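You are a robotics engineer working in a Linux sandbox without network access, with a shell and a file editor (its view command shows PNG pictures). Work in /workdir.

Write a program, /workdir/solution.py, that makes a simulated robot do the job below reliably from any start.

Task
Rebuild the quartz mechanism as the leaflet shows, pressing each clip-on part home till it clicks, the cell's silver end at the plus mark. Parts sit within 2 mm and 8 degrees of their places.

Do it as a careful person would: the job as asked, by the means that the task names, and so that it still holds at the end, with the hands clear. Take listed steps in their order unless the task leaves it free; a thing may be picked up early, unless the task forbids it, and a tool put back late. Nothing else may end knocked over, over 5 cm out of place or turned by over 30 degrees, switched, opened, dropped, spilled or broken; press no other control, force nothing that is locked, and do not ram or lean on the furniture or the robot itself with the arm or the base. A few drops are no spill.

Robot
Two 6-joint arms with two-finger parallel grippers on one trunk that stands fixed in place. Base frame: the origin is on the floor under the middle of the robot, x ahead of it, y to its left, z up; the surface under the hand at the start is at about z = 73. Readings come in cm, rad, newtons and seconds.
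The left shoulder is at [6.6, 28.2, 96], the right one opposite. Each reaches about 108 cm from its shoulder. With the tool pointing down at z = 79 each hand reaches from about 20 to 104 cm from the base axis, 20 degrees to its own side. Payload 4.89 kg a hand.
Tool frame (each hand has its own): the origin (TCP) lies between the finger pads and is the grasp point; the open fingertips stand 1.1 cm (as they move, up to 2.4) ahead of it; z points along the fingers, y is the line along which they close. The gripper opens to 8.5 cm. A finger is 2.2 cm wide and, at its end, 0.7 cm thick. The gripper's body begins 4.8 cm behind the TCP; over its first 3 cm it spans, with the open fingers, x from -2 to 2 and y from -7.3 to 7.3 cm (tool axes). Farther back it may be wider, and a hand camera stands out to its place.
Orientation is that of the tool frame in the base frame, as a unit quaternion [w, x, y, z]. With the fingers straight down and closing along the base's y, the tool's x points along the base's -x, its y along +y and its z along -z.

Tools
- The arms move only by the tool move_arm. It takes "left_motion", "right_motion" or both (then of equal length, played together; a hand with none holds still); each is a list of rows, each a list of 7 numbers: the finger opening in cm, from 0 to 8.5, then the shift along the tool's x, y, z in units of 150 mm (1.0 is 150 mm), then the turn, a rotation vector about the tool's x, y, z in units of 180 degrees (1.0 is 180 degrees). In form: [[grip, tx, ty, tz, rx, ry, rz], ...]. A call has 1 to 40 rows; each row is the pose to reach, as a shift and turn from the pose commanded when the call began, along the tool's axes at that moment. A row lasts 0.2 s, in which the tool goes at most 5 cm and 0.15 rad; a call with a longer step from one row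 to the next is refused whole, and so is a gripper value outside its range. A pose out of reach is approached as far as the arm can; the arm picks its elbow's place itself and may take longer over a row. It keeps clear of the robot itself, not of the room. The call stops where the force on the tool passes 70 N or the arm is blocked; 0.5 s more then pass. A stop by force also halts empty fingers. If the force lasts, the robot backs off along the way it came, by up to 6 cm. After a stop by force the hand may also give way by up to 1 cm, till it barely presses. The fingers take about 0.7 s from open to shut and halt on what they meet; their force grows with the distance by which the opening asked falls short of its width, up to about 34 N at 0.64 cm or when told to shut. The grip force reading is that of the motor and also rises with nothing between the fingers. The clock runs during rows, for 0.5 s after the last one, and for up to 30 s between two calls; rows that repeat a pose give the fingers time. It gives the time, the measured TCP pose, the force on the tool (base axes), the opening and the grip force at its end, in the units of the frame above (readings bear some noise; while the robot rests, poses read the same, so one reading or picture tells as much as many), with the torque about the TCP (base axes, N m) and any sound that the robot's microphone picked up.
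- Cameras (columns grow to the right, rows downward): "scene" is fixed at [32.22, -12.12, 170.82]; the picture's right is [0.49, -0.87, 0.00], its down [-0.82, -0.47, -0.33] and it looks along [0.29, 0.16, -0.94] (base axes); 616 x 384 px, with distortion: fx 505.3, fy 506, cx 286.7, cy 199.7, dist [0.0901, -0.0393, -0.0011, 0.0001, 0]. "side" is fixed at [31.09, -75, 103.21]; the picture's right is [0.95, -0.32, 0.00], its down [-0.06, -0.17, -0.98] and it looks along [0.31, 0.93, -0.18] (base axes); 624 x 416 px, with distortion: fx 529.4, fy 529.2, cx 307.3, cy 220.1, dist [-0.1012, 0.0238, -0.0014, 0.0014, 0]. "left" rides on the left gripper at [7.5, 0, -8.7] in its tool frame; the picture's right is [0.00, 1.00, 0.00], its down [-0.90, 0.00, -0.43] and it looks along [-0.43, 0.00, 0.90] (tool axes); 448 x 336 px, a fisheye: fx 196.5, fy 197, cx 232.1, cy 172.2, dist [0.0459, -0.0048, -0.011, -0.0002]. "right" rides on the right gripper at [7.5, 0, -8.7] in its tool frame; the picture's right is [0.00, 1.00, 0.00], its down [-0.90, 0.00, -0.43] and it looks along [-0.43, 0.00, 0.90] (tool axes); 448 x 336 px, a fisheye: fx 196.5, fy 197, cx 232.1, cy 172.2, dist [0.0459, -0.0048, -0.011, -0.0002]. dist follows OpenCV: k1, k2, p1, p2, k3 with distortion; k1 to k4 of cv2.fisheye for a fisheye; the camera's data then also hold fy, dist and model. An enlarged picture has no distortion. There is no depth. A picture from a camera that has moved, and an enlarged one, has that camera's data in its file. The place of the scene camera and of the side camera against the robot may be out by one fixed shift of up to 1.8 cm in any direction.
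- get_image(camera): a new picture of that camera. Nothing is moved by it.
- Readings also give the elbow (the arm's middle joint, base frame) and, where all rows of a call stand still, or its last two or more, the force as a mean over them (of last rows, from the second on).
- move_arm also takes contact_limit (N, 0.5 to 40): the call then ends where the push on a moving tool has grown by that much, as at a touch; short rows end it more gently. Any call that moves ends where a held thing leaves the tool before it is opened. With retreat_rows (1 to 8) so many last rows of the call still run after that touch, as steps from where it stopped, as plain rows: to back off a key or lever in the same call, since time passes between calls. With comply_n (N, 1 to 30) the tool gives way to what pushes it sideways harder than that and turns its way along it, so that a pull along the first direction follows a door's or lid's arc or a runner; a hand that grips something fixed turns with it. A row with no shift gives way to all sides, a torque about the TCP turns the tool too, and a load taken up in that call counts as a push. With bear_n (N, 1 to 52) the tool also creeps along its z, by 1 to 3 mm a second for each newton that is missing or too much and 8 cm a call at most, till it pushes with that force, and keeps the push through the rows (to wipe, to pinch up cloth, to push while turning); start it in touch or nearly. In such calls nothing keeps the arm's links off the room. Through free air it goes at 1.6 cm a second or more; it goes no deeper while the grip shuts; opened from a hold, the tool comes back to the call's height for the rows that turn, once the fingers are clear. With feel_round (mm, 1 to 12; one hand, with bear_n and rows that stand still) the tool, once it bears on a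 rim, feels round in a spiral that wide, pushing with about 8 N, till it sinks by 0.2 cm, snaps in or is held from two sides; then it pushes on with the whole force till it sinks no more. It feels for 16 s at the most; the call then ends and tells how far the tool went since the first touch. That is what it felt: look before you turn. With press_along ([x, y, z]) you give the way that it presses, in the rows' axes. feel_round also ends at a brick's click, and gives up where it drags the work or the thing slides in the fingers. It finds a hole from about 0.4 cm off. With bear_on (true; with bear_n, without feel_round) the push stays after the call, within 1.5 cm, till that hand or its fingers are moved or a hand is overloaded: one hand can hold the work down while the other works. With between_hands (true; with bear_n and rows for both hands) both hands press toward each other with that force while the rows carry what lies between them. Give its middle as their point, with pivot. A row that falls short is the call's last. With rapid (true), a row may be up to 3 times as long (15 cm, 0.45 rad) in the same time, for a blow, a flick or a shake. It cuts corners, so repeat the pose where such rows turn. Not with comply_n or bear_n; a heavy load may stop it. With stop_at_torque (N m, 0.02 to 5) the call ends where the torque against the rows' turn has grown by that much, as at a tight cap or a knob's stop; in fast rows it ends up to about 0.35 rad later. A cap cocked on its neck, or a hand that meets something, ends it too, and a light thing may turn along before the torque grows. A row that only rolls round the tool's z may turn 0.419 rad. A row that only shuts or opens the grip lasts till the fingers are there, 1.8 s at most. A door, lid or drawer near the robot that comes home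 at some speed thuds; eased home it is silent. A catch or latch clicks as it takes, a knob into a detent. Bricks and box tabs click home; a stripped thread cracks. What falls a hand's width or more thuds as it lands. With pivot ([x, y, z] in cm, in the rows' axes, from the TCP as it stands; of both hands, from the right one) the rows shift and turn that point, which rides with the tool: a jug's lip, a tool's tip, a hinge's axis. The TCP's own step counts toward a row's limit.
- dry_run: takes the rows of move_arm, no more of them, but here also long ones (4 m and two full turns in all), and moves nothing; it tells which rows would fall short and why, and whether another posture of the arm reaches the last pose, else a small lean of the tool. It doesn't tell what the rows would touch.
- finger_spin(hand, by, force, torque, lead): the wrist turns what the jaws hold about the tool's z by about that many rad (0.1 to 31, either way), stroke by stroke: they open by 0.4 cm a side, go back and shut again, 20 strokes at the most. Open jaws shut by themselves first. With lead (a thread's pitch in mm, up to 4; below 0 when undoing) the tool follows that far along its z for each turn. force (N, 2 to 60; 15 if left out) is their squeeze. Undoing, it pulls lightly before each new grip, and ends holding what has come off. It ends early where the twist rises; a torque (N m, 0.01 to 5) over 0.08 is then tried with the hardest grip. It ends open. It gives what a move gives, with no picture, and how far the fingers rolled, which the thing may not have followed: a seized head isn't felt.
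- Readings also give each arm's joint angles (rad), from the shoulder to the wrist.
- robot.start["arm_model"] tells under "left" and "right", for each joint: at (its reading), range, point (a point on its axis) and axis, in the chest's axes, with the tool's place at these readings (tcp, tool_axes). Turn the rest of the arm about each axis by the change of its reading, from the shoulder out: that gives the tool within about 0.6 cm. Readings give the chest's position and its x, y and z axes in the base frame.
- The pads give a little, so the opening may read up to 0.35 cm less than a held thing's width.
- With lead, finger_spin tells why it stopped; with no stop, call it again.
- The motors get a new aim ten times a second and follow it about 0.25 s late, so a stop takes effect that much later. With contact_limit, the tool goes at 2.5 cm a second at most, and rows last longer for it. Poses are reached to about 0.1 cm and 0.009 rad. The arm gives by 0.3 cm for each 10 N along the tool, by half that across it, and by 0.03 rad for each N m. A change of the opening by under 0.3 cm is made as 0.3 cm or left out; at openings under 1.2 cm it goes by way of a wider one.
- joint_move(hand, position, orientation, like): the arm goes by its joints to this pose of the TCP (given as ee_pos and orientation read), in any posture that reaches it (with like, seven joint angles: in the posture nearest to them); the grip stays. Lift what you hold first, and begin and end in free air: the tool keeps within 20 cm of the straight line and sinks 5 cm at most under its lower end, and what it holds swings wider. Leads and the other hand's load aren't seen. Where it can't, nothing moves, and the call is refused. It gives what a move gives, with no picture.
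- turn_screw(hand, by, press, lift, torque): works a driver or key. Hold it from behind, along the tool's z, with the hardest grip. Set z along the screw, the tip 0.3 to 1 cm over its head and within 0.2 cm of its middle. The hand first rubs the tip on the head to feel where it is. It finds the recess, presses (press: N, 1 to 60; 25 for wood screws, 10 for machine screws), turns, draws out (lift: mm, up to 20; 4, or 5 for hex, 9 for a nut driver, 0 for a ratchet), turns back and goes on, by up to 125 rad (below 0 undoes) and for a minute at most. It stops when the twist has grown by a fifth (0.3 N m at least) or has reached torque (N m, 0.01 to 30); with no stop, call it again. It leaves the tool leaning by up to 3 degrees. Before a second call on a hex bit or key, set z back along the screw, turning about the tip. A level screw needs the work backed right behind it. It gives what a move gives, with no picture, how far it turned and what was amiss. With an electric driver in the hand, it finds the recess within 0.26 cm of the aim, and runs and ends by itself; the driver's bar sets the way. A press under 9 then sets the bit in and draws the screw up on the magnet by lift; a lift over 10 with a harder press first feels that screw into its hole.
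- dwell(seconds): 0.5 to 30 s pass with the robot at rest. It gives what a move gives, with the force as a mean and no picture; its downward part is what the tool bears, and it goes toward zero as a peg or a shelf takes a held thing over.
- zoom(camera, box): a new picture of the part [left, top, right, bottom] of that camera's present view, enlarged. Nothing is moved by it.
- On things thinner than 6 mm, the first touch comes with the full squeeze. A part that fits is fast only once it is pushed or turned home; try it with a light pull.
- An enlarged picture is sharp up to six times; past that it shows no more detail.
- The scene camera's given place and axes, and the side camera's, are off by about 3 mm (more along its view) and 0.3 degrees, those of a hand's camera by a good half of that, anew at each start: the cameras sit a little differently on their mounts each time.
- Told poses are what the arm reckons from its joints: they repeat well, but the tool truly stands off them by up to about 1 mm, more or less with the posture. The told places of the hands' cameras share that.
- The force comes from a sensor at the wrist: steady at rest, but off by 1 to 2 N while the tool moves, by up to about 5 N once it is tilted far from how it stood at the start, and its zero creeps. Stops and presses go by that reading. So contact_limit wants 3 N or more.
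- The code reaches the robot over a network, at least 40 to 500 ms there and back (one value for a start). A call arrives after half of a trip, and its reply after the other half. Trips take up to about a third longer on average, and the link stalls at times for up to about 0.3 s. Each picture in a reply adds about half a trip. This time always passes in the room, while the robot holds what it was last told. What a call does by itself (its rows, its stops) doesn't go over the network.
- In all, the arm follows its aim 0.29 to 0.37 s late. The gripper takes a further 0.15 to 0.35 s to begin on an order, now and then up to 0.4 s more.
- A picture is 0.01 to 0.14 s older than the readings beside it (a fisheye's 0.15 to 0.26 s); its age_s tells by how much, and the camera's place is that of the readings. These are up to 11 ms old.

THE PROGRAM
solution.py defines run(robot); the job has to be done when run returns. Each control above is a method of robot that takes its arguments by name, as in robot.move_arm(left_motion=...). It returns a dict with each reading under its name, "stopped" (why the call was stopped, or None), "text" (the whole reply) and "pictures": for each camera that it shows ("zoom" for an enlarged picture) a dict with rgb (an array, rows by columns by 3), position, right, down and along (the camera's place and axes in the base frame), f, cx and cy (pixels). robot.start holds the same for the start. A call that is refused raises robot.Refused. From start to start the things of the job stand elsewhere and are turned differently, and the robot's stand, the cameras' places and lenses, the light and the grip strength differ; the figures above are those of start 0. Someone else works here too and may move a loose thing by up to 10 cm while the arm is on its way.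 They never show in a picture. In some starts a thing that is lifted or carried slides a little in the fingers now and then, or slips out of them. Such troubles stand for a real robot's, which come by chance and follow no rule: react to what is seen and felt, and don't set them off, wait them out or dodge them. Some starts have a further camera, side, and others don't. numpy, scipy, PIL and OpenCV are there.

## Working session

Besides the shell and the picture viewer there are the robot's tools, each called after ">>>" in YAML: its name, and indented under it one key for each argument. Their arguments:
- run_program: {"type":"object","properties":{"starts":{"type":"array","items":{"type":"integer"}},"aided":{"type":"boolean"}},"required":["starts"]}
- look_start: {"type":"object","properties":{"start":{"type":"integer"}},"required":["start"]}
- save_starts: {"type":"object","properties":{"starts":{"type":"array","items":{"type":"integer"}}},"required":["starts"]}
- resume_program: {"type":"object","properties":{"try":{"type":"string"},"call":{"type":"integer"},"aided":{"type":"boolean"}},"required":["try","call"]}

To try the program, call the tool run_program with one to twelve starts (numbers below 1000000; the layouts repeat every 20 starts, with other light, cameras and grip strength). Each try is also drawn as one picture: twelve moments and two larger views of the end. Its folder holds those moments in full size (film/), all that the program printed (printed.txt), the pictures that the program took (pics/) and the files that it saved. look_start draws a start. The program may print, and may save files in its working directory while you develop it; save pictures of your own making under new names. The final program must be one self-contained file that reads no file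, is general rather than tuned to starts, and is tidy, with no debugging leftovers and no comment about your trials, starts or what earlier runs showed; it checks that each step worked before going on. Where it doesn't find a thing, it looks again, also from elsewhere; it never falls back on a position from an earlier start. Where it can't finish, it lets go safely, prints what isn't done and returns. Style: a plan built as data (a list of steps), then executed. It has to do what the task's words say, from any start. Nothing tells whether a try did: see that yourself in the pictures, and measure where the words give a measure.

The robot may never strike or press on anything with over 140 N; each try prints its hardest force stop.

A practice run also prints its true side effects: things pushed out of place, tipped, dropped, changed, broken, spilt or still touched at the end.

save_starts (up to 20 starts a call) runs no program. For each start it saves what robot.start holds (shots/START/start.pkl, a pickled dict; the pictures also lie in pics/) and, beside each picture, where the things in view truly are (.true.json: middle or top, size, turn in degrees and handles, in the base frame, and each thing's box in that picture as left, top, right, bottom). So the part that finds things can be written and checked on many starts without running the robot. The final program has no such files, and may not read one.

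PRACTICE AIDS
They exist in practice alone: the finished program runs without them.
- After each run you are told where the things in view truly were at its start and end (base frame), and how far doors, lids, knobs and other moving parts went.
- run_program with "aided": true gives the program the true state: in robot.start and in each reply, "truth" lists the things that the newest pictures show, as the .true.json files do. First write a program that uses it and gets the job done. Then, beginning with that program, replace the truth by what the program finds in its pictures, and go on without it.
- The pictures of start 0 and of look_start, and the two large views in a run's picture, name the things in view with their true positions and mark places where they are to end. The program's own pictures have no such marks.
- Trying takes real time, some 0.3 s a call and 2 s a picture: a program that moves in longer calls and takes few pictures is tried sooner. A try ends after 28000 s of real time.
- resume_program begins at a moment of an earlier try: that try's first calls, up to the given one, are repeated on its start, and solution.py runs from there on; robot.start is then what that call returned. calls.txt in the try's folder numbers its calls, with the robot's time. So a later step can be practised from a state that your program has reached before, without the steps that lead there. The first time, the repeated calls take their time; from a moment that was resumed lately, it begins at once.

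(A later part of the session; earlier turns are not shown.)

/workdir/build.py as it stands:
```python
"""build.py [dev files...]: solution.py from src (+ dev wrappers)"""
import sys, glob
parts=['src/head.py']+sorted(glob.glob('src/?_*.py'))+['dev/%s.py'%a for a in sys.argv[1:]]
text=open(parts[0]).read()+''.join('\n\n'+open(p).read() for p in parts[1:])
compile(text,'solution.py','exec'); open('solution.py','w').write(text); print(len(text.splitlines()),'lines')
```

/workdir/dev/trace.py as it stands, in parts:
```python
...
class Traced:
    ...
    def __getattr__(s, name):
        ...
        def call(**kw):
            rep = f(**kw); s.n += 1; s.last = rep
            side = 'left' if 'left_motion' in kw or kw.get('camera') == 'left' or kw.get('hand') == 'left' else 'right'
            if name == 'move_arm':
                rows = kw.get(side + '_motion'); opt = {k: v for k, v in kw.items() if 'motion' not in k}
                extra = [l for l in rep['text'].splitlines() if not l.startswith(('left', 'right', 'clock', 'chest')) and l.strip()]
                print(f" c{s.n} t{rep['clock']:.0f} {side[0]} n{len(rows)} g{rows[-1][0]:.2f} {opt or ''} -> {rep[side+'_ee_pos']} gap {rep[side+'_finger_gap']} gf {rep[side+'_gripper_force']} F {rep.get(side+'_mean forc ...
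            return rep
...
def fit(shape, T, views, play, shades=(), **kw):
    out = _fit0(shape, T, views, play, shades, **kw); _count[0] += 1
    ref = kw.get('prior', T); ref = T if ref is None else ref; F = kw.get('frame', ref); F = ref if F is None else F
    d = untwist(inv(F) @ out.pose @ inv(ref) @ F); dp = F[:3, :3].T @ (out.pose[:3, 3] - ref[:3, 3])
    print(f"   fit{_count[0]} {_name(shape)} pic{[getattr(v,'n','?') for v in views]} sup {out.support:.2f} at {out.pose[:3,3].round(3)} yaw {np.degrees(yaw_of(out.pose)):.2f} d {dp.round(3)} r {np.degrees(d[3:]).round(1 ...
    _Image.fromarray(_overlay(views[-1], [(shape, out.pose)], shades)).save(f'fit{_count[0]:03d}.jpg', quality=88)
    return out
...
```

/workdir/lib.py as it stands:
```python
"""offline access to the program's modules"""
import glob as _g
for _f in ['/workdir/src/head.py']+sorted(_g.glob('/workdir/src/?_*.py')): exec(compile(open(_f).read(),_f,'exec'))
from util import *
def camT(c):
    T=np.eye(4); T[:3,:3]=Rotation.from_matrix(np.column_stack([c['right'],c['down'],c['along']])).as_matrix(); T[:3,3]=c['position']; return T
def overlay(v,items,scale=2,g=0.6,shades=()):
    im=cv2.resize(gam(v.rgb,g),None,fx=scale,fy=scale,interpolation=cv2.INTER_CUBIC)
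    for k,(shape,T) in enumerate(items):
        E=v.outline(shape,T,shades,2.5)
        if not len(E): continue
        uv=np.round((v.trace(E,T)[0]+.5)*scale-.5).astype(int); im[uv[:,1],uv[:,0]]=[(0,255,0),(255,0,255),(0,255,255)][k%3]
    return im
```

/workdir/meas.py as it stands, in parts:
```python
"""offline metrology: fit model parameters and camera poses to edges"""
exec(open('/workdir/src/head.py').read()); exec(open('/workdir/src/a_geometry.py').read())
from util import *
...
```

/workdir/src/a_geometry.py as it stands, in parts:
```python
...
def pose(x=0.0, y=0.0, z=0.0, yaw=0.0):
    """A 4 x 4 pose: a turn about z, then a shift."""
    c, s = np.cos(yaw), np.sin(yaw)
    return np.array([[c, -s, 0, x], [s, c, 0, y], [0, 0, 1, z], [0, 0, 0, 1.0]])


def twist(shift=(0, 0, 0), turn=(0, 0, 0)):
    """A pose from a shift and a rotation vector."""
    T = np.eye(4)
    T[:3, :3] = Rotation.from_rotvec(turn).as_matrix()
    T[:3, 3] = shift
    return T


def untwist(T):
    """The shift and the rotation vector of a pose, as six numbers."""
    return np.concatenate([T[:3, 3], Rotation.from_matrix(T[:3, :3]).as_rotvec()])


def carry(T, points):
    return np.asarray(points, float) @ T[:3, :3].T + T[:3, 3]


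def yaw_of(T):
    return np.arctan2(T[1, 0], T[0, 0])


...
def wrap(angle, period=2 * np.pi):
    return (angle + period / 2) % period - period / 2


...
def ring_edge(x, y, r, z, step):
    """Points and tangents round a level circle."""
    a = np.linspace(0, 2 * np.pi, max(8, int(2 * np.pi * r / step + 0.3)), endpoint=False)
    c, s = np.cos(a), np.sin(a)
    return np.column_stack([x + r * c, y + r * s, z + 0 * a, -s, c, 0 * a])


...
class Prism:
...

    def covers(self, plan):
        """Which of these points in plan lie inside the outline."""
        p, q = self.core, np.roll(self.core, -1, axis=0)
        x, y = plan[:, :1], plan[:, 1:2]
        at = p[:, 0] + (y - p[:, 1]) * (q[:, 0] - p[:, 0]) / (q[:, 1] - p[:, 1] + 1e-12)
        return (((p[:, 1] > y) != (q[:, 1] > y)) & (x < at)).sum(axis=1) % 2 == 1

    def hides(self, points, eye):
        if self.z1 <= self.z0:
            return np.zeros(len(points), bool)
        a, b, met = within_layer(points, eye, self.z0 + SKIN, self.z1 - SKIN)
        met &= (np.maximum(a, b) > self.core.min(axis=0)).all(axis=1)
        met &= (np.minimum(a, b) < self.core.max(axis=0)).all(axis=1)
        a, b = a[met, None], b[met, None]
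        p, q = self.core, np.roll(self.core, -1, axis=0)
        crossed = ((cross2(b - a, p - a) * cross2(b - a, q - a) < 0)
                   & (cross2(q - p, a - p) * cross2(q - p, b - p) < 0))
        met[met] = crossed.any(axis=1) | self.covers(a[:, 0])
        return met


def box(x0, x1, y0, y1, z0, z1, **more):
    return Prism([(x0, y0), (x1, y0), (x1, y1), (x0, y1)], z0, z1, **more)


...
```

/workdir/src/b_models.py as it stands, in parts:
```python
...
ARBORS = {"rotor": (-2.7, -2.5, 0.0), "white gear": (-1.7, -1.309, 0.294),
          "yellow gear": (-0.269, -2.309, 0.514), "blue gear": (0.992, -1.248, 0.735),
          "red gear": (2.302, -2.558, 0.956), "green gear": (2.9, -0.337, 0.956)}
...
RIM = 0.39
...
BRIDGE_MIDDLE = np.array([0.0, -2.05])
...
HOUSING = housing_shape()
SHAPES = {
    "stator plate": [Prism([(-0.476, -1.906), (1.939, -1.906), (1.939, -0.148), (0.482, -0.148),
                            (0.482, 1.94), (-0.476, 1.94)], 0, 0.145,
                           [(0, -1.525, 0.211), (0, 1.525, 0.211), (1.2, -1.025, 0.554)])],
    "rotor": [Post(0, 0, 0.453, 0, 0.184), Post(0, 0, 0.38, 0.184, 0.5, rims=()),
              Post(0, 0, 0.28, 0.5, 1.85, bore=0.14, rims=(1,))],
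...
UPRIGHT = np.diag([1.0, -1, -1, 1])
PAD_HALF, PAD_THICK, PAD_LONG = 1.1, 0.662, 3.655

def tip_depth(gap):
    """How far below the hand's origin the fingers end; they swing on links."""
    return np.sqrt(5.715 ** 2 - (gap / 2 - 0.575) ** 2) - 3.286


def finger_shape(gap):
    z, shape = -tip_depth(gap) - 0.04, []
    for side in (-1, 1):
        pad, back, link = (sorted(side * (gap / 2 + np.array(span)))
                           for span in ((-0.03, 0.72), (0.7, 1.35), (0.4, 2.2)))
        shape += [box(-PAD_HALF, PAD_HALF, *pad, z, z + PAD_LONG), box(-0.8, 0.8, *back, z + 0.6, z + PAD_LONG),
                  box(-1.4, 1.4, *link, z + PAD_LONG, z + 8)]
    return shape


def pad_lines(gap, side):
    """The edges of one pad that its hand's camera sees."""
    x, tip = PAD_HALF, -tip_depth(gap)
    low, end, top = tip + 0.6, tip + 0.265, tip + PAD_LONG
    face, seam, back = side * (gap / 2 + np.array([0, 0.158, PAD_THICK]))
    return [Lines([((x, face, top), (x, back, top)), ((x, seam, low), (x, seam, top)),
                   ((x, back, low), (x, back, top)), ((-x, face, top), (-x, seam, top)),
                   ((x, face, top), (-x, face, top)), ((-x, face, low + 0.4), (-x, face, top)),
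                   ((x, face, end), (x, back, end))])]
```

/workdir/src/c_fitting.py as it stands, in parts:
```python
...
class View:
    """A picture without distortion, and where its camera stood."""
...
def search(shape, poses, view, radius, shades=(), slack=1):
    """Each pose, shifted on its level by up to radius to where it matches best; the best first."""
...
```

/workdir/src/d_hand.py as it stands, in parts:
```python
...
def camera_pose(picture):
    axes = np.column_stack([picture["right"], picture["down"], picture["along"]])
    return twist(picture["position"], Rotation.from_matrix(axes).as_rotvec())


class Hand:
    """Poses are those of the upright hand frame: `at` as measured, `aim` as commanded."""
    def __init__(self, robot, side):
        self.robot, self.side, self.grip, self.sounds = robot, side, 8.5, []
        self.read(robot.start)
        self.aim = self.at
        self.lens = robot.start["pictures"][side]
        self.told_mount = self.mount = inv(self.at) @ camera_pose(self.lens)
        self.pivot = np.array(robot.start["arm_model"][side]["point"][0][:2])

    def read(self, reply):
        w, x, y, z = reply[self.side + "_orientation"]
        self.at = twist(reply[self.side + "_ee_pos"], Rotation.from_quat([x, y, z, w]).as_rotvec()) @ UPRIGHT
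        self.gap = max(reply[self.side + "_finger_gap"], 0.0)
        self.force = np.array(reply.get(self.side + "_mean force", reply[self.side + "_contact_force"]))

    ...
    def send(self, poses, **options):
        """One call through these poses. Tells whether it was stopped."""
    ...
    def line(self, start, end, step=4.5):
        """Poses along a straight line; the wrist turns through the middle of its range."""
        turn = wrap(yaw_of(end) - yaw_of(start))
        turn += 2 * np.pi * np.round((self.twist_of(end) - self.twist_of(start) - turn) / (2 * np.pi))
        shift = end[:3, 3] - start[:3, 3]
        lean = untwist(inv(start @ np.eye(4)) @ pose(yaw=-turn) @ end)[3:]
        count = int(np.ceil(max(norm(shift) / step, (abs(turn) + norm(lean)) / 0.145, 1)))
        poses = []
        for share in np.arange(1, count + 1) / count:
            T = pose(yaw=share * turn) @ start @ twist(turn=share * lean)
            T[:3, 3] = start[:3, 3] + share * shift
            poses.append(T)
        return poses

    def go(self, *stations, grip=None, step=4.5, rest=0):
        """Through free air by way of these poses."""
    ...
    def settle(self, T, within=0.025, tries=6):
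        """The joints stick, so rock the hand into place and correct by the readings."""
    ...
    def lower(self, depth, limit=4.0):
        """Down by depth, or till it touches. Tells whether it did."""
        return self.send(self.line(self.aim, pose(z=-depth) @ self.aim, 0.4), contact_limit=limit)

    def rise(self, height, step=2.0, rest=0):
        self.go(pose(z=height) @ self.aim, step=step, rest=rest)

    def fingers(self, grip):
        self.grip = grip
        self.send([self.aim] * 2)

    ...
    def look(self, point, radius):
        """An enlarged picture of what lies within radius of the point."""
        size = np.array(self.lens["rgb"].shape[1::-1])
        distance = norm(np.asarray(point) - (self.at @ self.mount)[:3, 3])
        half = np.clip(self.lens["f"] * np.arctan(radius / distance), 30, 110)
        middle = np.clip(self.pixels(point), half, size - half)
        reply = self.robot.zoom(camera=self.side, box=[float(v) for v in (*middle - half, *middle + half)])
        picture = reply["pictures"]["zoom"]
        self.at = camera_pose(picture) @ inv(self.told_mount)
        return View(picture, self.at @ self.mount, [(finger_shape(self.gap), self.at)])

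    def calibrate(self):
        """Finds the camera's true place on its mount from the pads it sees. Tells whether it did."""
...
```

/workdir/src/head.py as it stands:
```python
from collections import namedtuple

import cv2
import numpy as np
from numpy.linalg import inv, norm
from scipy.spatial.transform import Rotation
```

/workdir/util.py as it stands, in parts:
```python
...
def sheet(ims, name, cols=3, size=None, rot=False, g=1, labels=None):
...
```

```bash
cd /workdir && python3 - <<'E'
import re
def sub(f,a,b):
    s=open(f).read(); assert a in s,(f,a); open(f,'w').write(s.replace(a,b))
sub('src/b_models.py','3.286','3.236'); sub('src/b_models.py','0.662, 3.655','0.662, 3.705'); sub('src/b_models.py','tip + 0.6, tip + 0.265','tip + 0.65, tip + 0.315')
sub('src/b_models.py','-tip_depth(gap) - 0.04, []','-tip_depth(gap), []')
sub('src/d_hand.py','''        picture = reply["pictures"]["zoom"]
        self.at = camera_pose(picture) @ inv(self.told_mount)
        return View(picture,''','''        return View(reply["pictures"]["zoom"],''')
sub('src/d_hand.py','self.told_mount = self.mount =','self.mount =')
sub('src/d_hand.py','> 0.1:','> 0.2:')
sub('src/d_hand.py','inv(start @ np.eye(4))','inv(start)')
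sub('src/a_geometry.py','''    def covers(self, plan):
        """Which of''','''    def crest(self, step):
        return np.vstack([np.linspace([*a, self.z1], [*(a + side), self.z1], 2 + int(norm(side) / step))
                          for a, side in zip(self.outline, self.sides)])

    def covers(self, plan):
        """Which of''')
sub('src/a_geometry.py','''    def covers(self, plan):
        return np.linalg.norm(plan - self.at, axis=1) < self.r
''','''    def crest(self, step):
        return np.vstack([ring_edge(*self.at, self.r + (self.top - self.r) * share,
                                    self.z0 + (self.z1 - self.z0) * share, step)[:, :3]
                          for share in np.linspace(0, 1, 2 + int((self.z1 - self.z0) / 0.5))])
''')
sub('src/a_geometry.py','''    def hides(self, points, eye):
        return self.solid.hides(''','''    def crest(self, step):
        return carry(self.T, self.solid.crest(step))

    def hides(self, points, eye):
        return self.solid.hides(''')
open('src/b_models.py','a').write('''

def cloud(shape, T, step=0.12):
    """Points along the upper edges of a shape."""
    return carry(T, np.vstack([solid.crest(step) for solid in shape]))


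def clearance(points, hand, shut, opened):
    """The room that points leave to a hand that comes from above and moves its fingers."""
    x, y, z = carry(inv(hand), points).T
    x, y, tip, room = np.abs(x), np.abs(y), -tip_depth(shut), np.inf
    for half, near, far, low in ((PAD_HALF, shut / 2, opened / 2 + 0.72, tip),
                                 (0.8, shut / 2, opened / 2 + 1.35, tip + 0.6),
                                 (1.6, 0, opened / 2 + 2.4, tip + 3.2), (2.0, 0, 7.3, 4.0)):
        beyond = np.array([x - half, near - y, y - far, low - z])
        room = np.minimum(room, norm(beyond.clip(0), axis=0) + beyond.max(axis=0).clip(None, 0))
    return np.min(room, initial=np.inf)
''')
E
cat > t2.py <<'E'
from lib import *
SE={k:pose(*v) for k,v in ARBORS.items()}
SE.update({"stator plate":pose(-3.9,-1.475,0),"copper coil":pose(-3.9,-1.475,.145),"circuit card":pose(-.7,.66,0)})
order=["stator plate","rotor","copper coil","circuit card","white gear","yellow gear","blue gear","green gear","red gear"]
pts=cloud(HOUSING,np.eye(4),.05)
for n in order:
    if n in ARBORS:
        a=ARBORS[n]; P=pts[norm(pts[:,:2]-a[:2],axis=1)>.3]
        for tipz in (1.4,):
          for off in (0,.3,.6):
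            print(n[:5],off,' '.join('%4.0f'%(100*clearance(P,pose(a[0],a[1],tipz+tip_depth(.56),np.radians(h))@pose(-off),.56,1.0)) for h in range(-180,180,15)))
    pts=np.vstack([pts,cloud(SHAPES[n],SE[n],.05)])
print('         ',' '.join('%4d'%h for h in range(-180,180,15)))
E
python3 t2.py
```

```text
rotor 0  -16  -27  -25  -28  -16  -13   -3   -7   12   16   -4  -19  -16  -27  -25  -28  -16  -13   -3   -7   12   16   -4  -19
rotor 0.3  -37  -27  -25   -8   -6  -11  -24   -7   12   20   19   -2   -2  -24  -25  -34  -20  -36  -20   -6    0  -14  -34  -25
rotor 0.6  -37  -37  -27    2  -11  -33  -26   -7   12   20   19   12    4   -6  -25  -34  -37  -45  -46  -24  -14  -40  -46  -37
white 0  -25  -10    8   15   15    3  -19  -22  -16  -15  -16   -9  -25  -10    8   15   15    3  -19  -22  -16  -15  -16   -9
white 0.3  -22   -3   12    4    5  -17  -12  -23  -16  -15   -4   -9  -31  -40  -22   -5  -10  -27  -39  -22  -16  -15  -16  -16
white 0.6  -31  -33  -15  -12  -25  -38  -24  -23  -16  -13   -1   -9  -31  -45  -43  -13  -25  -45  -45  -22  -19  -15  -16  -36
yello 0    4  -12    7   14   14   13   -7   -4   20   20    7    1    4  -12    7   14   14   13   -7   -4   20   20    7    1
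yello 0.3  -19   -3   -6    9    3  -17   -8  -26  -10    4   -6   -4  -24  -16    8   14   14   14    2    6   20   20   20    1
yello 0.6  -20  -25  -12   -1  -19  -32   -8  -38  -40  -19  -10  -34  -44  -16    8   12   14    8    6    6   21   20   20    1
blue  0  -12   -8  -26  -17  -21  -16  -18   -1   12    2    5  -15  -12   -8  -26  -17  -21  -16  -18   -1   12    2    5  -15
blue  0.3   -3   -2  -10  -17  -21  -35  -23  -25   -6   -1   -1  -15  -34  -20  -26  -17  -18  -32  -24   -1   12    2   -2   -5
blue  0.6   -3   15    8  -16  -21  -35  -30  -46  -35  -17  -24  -45  -44  -45  -26  -17  -39  -47  -24  -19   -3    2  -22  -19
green 0   39   32   20   15   17   15   14   14   14   14   18   25   39   32   20   15   17   15   14   14   14   14   18   25
green 0.3   39   52   46   15   17   15   15   14   14   14   14   -1   23   10   15   15    6   11   14   14   14   14   38   35
green 0.6   30   34   44   30   17   15   15   14   -6   14   14  -12   -7   10   15    1  -17   11   14   14   14   23   39   35
red g 0   -3   10    6   10    8    6   -4   22   29   17   16   22   -3   10    6   10    8    6   -4   22   29   17   16   22
red g 0.3    7    2    6   10    8   11  -17   -8   11    3   11   -7  -18   10    8   10    8    2    8   14   30   29   17   22
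red g 0.6   -6  -16    6    1   12   11  -19  -36  -19    2  -19  -36  -19   10   14   10    8    2  -10  -11   10   23   19    1
          -180 -165 -150 -135 -120 -105  -90  -75  -60  -45  -30  -15    0   15   30   45   60   75   90  105  120  135  150  165
```

```bash
cd /workdir && cat > src/e_parts.py <<'E'
# ---------------------------------------------------------------- how each part is held and seated

def tips(x, y, z, heading, pitch=0.0):
    """A place for the point between the fingertips; heading is the camera's side, in degrees."""
    return pose(x, y, z, np.radians(heading)) @ twist(turn=(0, np.radians(pitch), 0))


def hand_at(fingertips, gap):
    return fingertips @ pose(z=tip_depth(gap))


# seat: its place in the housing. grip: the fingertips in its own frame. width: between the pads.
# entry: how far over its seat it first meets its pins or slot. period: the turn after which it
# looks the same (0: any). push: where shut fingers press it home, if it clips on.
Part = namedtuple("Part", "seat grip width entry period push")
WHOLE, HALF = 2 * np.pi, np.pi


def gear(name, heading, teeth):
    x, y, z = ARBORS[name]
    entry = (3.4 if name == "green gear" else 1.8) - z
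    return Part(pose(x, y, z), tips(0, 0, 1.4 - z, heading), 0.56, entry, WHOLE / teeth if teeth else 0, None)


PARTS = {
    "stator plate": Part(pose(-3.9, -1.475), tips(0, 0.6, 0.07, -90, -10), 0.96, 0.81, WHOLE,
                         tips(0, 0.1, 0.145, -90)),
    "rotor": gear("rotor", -50, 0),
    "copper coil": Part(pose(-3.9, -1.475, 0.145), tips(0, 0.6, 0.72, -90), 1.0, 0.67, HALF,
                        tips(-0.1, 0, 1.248, -90)),
    "circuit card": Part(pose(-0.7, 0.661), tips(1.95, 0, 1.4, 180), 0.166, 0.485, WHOLE,
                         tips(0, 0.4, 1.85, 180)),
    "white gear": gear("white gear", -128, 40),
    "yellow gear": gear("yellow gear", -52, 46),
    "blue gear": gear("blue gear", -58, 43),
    "green gear": gear("green gear", -160, 25),
    "red gear": gear("red gear", -60, 49),
    "bridge plate": Part(pose(*BRIDGE_MIDDLE, 1.935), tips(0.63, 0.6, 0.05, 173.9), 3.39, 0.43, WHOLE,
                         tips(0.4, -0.2, 0.296, -90)),
    "silver contact": Part(pose(-2.692, 3.351), tips(0, 0.3, 1.36, -90), 0.128, 0.485, HALF,
                           tips(-0.33, 0, 1.8, -90)),
    "gold contact": Part(pose(2.692, 3.351), tips(0, 0.3, 1.36, -90), 0.128, 0.485, HALF,
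                         tips(0.33, 0, 1.8, -90)),
    "smoky cover": Part(pose(0, -1.8, RIM), tips(0, 0, 1.1, 0), 5.88, 0.71, WHOLE, tips(0, 0, 2.2, -90)),
    "hanger plate": Part(pose(0, 5.397), tips(0, 0.8, -0.15, -90), 3.0, 0.6, WHOLE, tips(0, 1.05, 0.135, -90)),
    "setting wheel": Part(pose(2.9, -0.337, 2.62), tips(0, 0, 0.4, -90), 1.5, 0.78, 0, tips(0, 0, 1.13, -90)),
    "red cell": Part(pose(0, 3.351, 0.49), tips(0, 0, 0.4, 0), 1.44, 1.0, WHOLE, tips(0, 0, 1.44, -90)),
}
E
cat > dev/t2.py <<'E'
ORDER = ["stator plate", "rotor", "copper coil", "circuit card", "white gear", "yellow gear", "blue gear", "green gear", "red gear", "bridge plate", "silver contact", "gold contact", "smoky cover", "hanger plate", "setting wheel", "red cell"]
START0 = {"stator plate": (68.27, -15.96, 74.86, -89), "copper coil": (61.69, -6.66, 74.86, -89), "hanger plate": (67.04, -21.77, 74.86, -89), "bridge plate": (67.67, -8.36, 74.86, -89),
  "circuit card": (61.79, -11.85, 74, -89), "gold contact": (61.87, -17.47, 74, -89), "silver contact": (61.84, -21.78, 74, -89), "rotor": (56.8, 2.9, 73, 0), "white gear": (57.9, -.3, 73, 0), "yellow gear": (67, 23.9, 73, 0),
  "blue gear": (55.5, 31.6, 74.87, 0), "red gear": (58.9, 21.1, 74.87, 0), "green gear": (51.9, 24.6, 74.87, 0), "smoky cover": (50.6, 6.2, 73, -99), "setting wheel": (81.7, -17.5, 73, 0), "red cell": (42, 6, 73, -36)}
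TRAVEL = 84.0
def above(T, z=TRAVEL):
    return pose(z=max(z - T[2, 3], 0)) @ T
def travel(h, T, **kw):
    h.go(above(h.aim), above(T), T, **kw)
def phases(name, T):
    p = PARTS[name].period
    return [T @ pose(yaw=k * p / 5) for k in range(5)] if 0 < p < 1 else [T]
RADIUS = {n: max(norm(cloud(s, np.eye(4))[:, :2], axis=1)) for n, s in SHAPES.items()}
def level(T): return pose(*T[:3, 3], yaw_of(T))
def do_part(robot, h, name, H, where, placed):
    part, shape = PARTS[name], SHAPES[name]; T = where[name]; print('=====', name, robot.n)
    round_ = part.period < 1
    opening = min(part.width + 1.0, 8.5)
    obst = np.vstack([cloud(SHAPES[n], P) for n, P in where.items() if n != name] + [cloud(HOUSING + [box(-7.2, 7.2, -5.35, 5.35, -1.47, -.9), box(-5.6, 5.6, -5.35, 5.35, -1.47, 0)], H)])
    def grasp(T):
        if round_:
            c = [pose(*T[:3, 3], a) @ part.grip for a in np.radians(np.arange(0, 360, 10))]
        else: c = [level(T) @ part.grip] + ([level(T) @ part.grip @ pose(yaw=np.pi)] if name == 'red cell' and 0 else [])
        return max((hand_at(g, part.width) for g in c), key=lambda G: min(clearance(obst, G, part.width, opening), .6) - .1 * abs(wrap(yaw_of(G) - np.pi)))
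    G = grasp(T)
    travel(h, pose(z=3.0) @ G, grip=max(opening, 3), rest=3)
    v = h.look(T[:3, 3] + (0, 0, .6), RADIUS[name] + 1.2)
    thin = name in ('circuit card', 'gold contact', 'silver contact')
    play = [.3, .3, .03 if thin or name == 'rotor' else .1, .1 if name == 'circuit card' else .002, .1 if 'contact' in name else .002, .1]
    f = fit(shape, search(shape, phases(name, T), v, .5)[0].pose, [v], play)
    T = f.pose; G0 = G; G = grasp(T) if not round_ else twist(T[:3, 3] - where[name][:3, 3]) @ G
    if thin: G = twist(carry(T, (0, 0, 1.6)) - carry(level(T), (0, 0, 1.6))) @ G
    h.go(pose(z=1.2) @ G, grip=opening); h.settle(pose(z=1.2) @ G, .04)
    touched = h.lower(1.2, 3); print('grasp miss', touched, (inv(G) @ h.at)[:3, 3].round(3))
    h.fingers(0)
    held = inv(h.at) @ (pose(*T[:3, 3], yaw_of(T)) if not thin else inv(twist(G[:3, 3] - h.at[:3, 3])) @ G @ inv(hand_at(part.grip, part.width)))
    h.rise(2.5, rest=3)
    def inhand(held, v):
        P = h.at @ held
        P = search(shape, phases(name, P), v, .25)[0].pose if round_ else P
        f = fit(shape, P, [v], [.1, .05, .03, .003, .02, .01 if not round_ else .05], frame=pose(*P[:3, 3], yaw_of(h.at)))
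        out = inv(h.at) @ f.pose; print('in hand', out[:3, 3].round(3)); return out
    held = inhand(held, h.look((h.at @ held)[:3, 3] + (0, 0, .6), RADIUS[name] + 1.2))
    def target(H, held):
        if round_:
            R = H @ part.seat @ pose(yaw=yaw_of(part.grip)) @ inv(held @ pose(yaw=-yaw_of(held)))
            return R
        return H @ part.seat @ inv(held)
    shades = [(SHAPES[n], H @ PARTS[n].seat) for n in placed]
    hover = max(part.entry + .5, 2.6 if name in ('stator plate', 'rotor') else 0, 3.2 if name == 'smoky cover' else 0)
    travel(h, pose(z=hover) @ target(H, held), rest=3)
    vs = [h.look(H[:3, 3], 7.5), h.look((h.at @ held)[:3, 3] + (0, 0, .2), RADIUS[name] + 1.6)]
    held = inhand(held, vs[1])
    Hh = fit(HOUSING, H, vs, [.1, .1, .1, .002, .002, .003], shades + [(shape, h.at @ held)], reaches=(8, 6, 4, 3, 2, 2)).pose
    Hh = pose(*Hh[:3, 3], yaw_of(Hh)); S = target(Hh, held)
    up = part.entry + .25
    if hover - up > .5: h.settle(pose(z=hover) @ S); h.lower(hover - up, 3)
    h.go(pose(z=up) @ S); h.settle(pose(z=up) @ S)
    def rel(): return (inv(Hh @ part.seat) @ h.at @ held)[:3, 3].round(3)
    for k in range(4):
        touched = h.lower(up + .2, 3); print('lowered', touched, rel())
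        if rel()[2] < part.entry - .25: break
        h.go(pose(z=up) @ S); h.settle(pose(z=up) @ S @ pose(*[(0, 0), (.05, 0), (-.05, 0), (0, .05)][k]))
    if part.push is not None and name != 'stator plate':
        for F in (8, 14):
            h.send([h.aim] * 5, bear_n=F); print('bear', F, rel(), h.sounds)
            if h.sounds: break
    h.fingers(part.width + .45); h.rise(2.5, rest=2)
    if part.push is not None and not h.sounds:
        P = Hh @ part.seat @ hand_at(part.push, 0)
        h.go(above(h.aim, P[2, 3] + 3), pose(z=3) @ P, grip=0); h.go(pose(z=1) @ P); h.settle(pose(z=1) @ P, .04)
        h.lower(1.3, 3); print('touch', (inv(P) @ h.at)[:3, 3].round(3))
        for F in (6, 10, 15, 20, 27, 35):
            h.send([h.aim] * 5, bear_n=F); print('press', F, (inv(P) @ h.at)[:3, 3].round(3), h.sounds)
            if h.sounds: break
        h.rise(3)
    h.sounds = []
    h.go(h.aim, grip=5, rest=3)
    v = h.look((Hh @ part.seat)[:3, 3], RADIUS[name] + 1.6)
    P = Hh @ part.seat
    f = fit(shape, search(shape, phases(name, P), v, .15, shades)[0].pose, [v], [.1, .1, .05, .01, .01, .05], shades + [(HOUSING, Hh)]); print('SEATED', name, untwist(inv(P) @ f.pose).round(3))
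    where[name] = P; placed.append(name)
def run(robot):
    robot = Traced(robot)
    H = pose(63.988, 7.76, 74.46, -np.pi / 2)
    where = {n: pose(*v[:3], np.radians(v[3])) for n, v in START0.items()}
    hands = {s: Hand(robot, s) for s in ('right', 'left')}
    park = {s: pose(42, h.pivot[1], 103, np.pi) for s, h in hands.items()}
    for s, h in hands.items():
        h.go(pose(50, h.at[1, 3], 98, np.pi), grip=2.0, rest=3); print(h.calibrate()); h.go(park[s])
    placed, cur = ORDER[:FIRST], None
    for n in placed: where[n] = H @ PARTS[n].seat
    for name in ORDER[FIRST:LAST]:
        s = 'left' if where[name][1, 3] > 12 else 'right'
        if cur and cur != s: hands[cur].go(above(hands[cur].aim, 90), park[cur])
        cur = s
        do_part(robot, hands[s], name, H, where, placed)
    hands[cur].go(above(hands[cur].aim, 90), park[cur])
FIRST, LAST = 0, 5
E
sed -i "s/extra = \[l for/extra = [l[:l.find(';')] if l.startswith('stopped') else l for/" dev/trace.py
cat >> dev/trace.py <<'E'
import sys as _sys, atexit as _atexit
_sys.stdout = open('log.txt', 'w', buffering=1)
E
python3 build.py trace t2
```

```text
795 lines
```

>>> run_program:
  starts: [0]

```text
start 0: the program crashed; ended at 67 s after 34 calls; force stops 0; side effects: none; picture: runs/011_start0/film.png
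truly, at the start (base frame, cm): stator plate middle [68.3, -16.7, 75.0], turned -89.0 degrees; copper coil middle [61.8, -6.7, 75.5], turned -89.0 degrees; rotor middle [56.8, 2.9, 73.9], turned -164.0 degrees; white gear middle [57.9, -0.3, 73.8], turned 29.0 degrees; yellow gear middle [67.0, 23.9, 73.7], turned 88.0 degrees; blue gear middle [55.5, 31.6, 75.5], turned -72.0 degrees; red gear middle [58.9, 21.1, 75.4], turned -72.0 degrees; green gear middle [51.9, 24.6, 75.4], turned -72.0 degrees; circuit card middle [61.6, -11.9, 74.9], turned -89.0 degrees; bridge plate middle [67.7, -9.0, 75.0], turned -89.0 degrees; gold contact middle [61.9, -17.5, 74.9], turned -89.0 degrees; silver contact middle [62.0, -21.8, 74.9], turned -89.0 degrees; smoky cover middle [50.6, 6.2, 74.1], turned -99.0 degrees; setting wheel middle [81.7, -17.5, 73.6], turned 29.0 degrees; hanger plate middle [68.1, -21.8, 75.0], turned -89.0 degrees; red cell middle [42.0, 6.0, 73.7], turned -36.0 degrees
truly, at the end (base frame, cm): stator plate middle [62.4, 11.0, 74.9], turned -89.0 degrees; copper coil middle [61.8, -6.7, 75.5], turned -89.0 degrees; rotor middle [56.8, 2.9, 73.9], turned -164.0 degrees; white gear middle [57.9, -0.3, 73.8], turned 29.0 degrees; yellow gear middle [67.0, 23.9, 73.7], turned 88.0 degrees; blue gear middle [55.5, 31.6, 75.5], turned -72.0 degrees; red gear middle [58.9, 21.1, 75.4], turned -72.0 degrees; green gear middle [51.9, 24.6, 75.4], turned -72.0 degrees; circuit card middle [61.6, -11.9, 74.9], turned -89.0 degrees; bridge plate middle [67.7, -9.0, 75.0], turned -89.0 degrees; gold contact middle [61.9, -17.5, 74.9], turned -89.0 degrees; silver contact middle [62.0, -21.8, 74.9], turned -89.0 degrees; smoky cover middle [50.6, 6.2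, 74.1], turned -99.0 degrees; setting wheel middle [81.7, -17.5, 73.6], turned 29.0 degrees; hanger plate middle [68.1, -21.8, 75.0], turned -89.0 degrees; red cell middle [42.0, 6.0, 73.7], turned -36.0 degrees
Traceback (most recent call last):
  File "solution.py", line 793, in run
    do_part(robot, hands[s], name, H, where, placed)
    ~~~~~~~^^^^^^^^^^^^^^^^^^^^^^^^^^^^^^^^^^^^^^^^^
  File "solution.py", line 772, in do_part
    h.rise(3)
    ~~~~~~^^^
  File "solution.py", line 561, in rise
    self.go(pose(z=height) @ self.aim, step=step, rest=rest)
    ~~~~~~~^^^^^^^^^^^^^^^^^^^^^^^^^^^^^^^^^^^^^^^^^^^^^^^^^
  File "solution.py", line 543, in go
    raise Trouble(f"the {self.side} arm did not get through")
<run_path>.Trouble: the right arm did not get through
```

```bash
cd /workdir; cat > show.py <<'E'
import sys,glob
from util import *
run=sys.argv[1]; ids=[int(a) for a in sys.argv[2:]]
d=sorted(glob.glob(f'/workdir/runs/{run}*'))[0]
ims=[np.array(Image.open(f'{d}/fit{i:03d}.jpg')) for i in ids]
n=len(ims); cols=n if n<=3 else 2 if n==4 else 3 if n<=9 else 4
sheet(ims,'a',cols,{1:896,2:700,3:560,4:450}[cols],labels=ids)
E
sed -n '/=====/,$p' runs/011*/log.txt | cut -c1-260; python3 show.py 011 7 8 9 10
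```

```text
===== stator plate 6
 c7 t15 r n15 g3.00  -> [69.36, -15.96, 80.35] gap 2.99 gf 0.1 F [0.94, 0.66, 0.3] 
   fit7 stator plate pic[8] sup 0.78 at [ 68.329 -15.988  74.858] yaw -88.76 d [-0.008  0.001 -0.002] r [-0.   0.   0.2]
 c9 t18 r n1 g1.96  -> [69.35, -15.95, 78.59] gap 2.01 gf 0.1 F [0.8, 0.5, 0.2] 
 c10 t20 r n4 g1.96 {'contact_limit': 3} -> [69.38, -15.97, 77.37] gap 2.01 gf 0.1 F [1.0, 0.5, 0.7] 
grasp miss False [-0.02   0.005  0.005]
 c11 t22 r n2 g0.00  -> [69.39, -15.97, 77.39] gap 0.99 gf 34.2 F [0.18, 0.59, 0.42] 
 c12 t24 r n5 g0.00  -> [69.41, -15.96, 79.87] gap 0.99 gf 33.9 F [0.53, 0.55, 0.25] 
   fit8 stator plate pic[13] sup 0.78 at [ 68.333 -15.971  77.341] yaw -88.52 d [ 0.016 -0.007  0.003] r [-0.   0.1  0.2]
in hand [ 0.627 -0.013 -2.676]
 c14 t28 r n12 g0.00  -> [63.59, 11.64, 79.62] gap 0.99 gf 33.9 F [1.19, 1.3, -0.16] 
   fit9 stator plate pic[16] sup 0.78 at [62.511 11.655 77.103] yaw -89.74 d [-0.003  0.003  0.009] r [-0.   0.2  0.1]
in hand [ 0.626 -0.01  -2.666]
   fit10 housing pic[15, 16] sup 0.80 at [64.056  7.745 74.486] yaw -89.86 d [0.015 0.068 0.026] r [-0.  -0.   0.1]
 c17 t33 r n9 g0.00  -> [63.68, 11.59, 79.58] gap 0.99 gf 33.9 F [0.3, 0.5, 0.6] 
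 c18 t36 r n9 g0.00  -> [63.68, 11.64, 79.6] gap 0.99 gf 34.3 F [0.8, 0.9, 0.1] 
 c19 t38 r n9 g0.00  -> [63.67, 11.64, 79.62] gap 0.99 gf 34.7 F [2.0, 1.2, -0.1] 
 c20 t40 r n4 g0.00 {'contact_limit': 3} -> [63.64, 11.62, 78.07] gap 0.99 gf 33.4 F [0.3, 0.3, 0.2] 
 c21 t42 r n1 g0.00  -> [63.64, 11.62, 78.08] gap 0.99 gf 34.1 F [0.5, 0.3, 0.3] 
 c22 t44 r n4 g0.00 {'contact_limit': 3} -> [63.69, 11.62, 77.36] gap 0.99 gf 33.7 F [1.0, 0.1, 0.7] stopped in row 4 (right hand): the force on the tool changed by as much as was asked
lowered True [0.004 0.04  0.356]
 c23 t46 r n2 g1.41  -> [63.7, 11.59, 77.39] gap 1.39 gf 0.0 F [1.14, -0.49, 0.54] 
 c24 t48 r n4 g1.41  -> [63.69, 11.59, 79.92] gap 1.36 gf 0.1 F [0.98, 0.69, 0.08] 
 c25 t49 r n3 g0.00  -> [62.66, 11.63, 80.16] gap 0.0 gf 27.1 F [-0.3, 0.1, 0.7] 
 c26 t51 r n1 g0.00  -> [62.66, 11.67, 78.11] gap 0.0 gf 27.8 F [0.5, 0.0, 0.8] 
 c27 t53 r n4 g0.00 {'contact_limit': 3} -> [62.68, 11.65, 77.43] gap 0.0 gf 27.8 F [-0.4, 0.0, 1.1] stopped in row 4 (right hand): the force on the tool changed by as much as was asked
touch [-0.009 -0.008  0.349]
 c28 t55 r n5 g0.00 {'bear_n': 6} -> [62.68, 11.65, 77.41] gap 0.0 gf 24.6 F [-1.27, -0.96, 4.81] 
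press 6 [-0.009 -0.008  0.329] []
 c29 t57 r n5 g0.00 {'bear_n': 10} -> [62.68, 11.65, 77.41] gap 0.0 gf 23.7 F [-2.29, -1.83, 8.89] 
press 10 [-0.009 -0.008  0.329] []
 c30 t59 r n5 g0.00 {'bear_n': 15} -> [62.68, 11.65, 77.4] gap 0.0 gf 23.6 F [-3.69, -2.95, 14.04] 
press 15 [-0.009 -0.008  0.319] []
 c31 t61 r n5 g0.00 {'bear_n': 20} -> [62.69, 11.66, 77.39] gap 0.0 gf 23.9 F [-4.92, -3.98, 18.87] 
press 20 [-0.019 -0.018  0.309] []
 c32 t63 r n5 g0.00 {'bear_n': 27} -> [62.69, 11.66, 77.38] gap 0.0 gf 23.9 F [-6.75, -5.47, 25.62] 
press 27 [-0.019 -0.018  0.299] []
 c33 t66 r n5 g0.00 {'bear_n': 35} -> [62.71, 11.69, 77.38] gap 0.0 gf 24.0 F [-8.76, -7.15, 33.49] 
press 35 [-0.039 -0.048  0.299] []
 c34 t67 r n2 g0.00  -> [62.63, 11.63, 78.59] gap 0.0 gf 27.6 F [0.3, -0.1, 0.4] 
```

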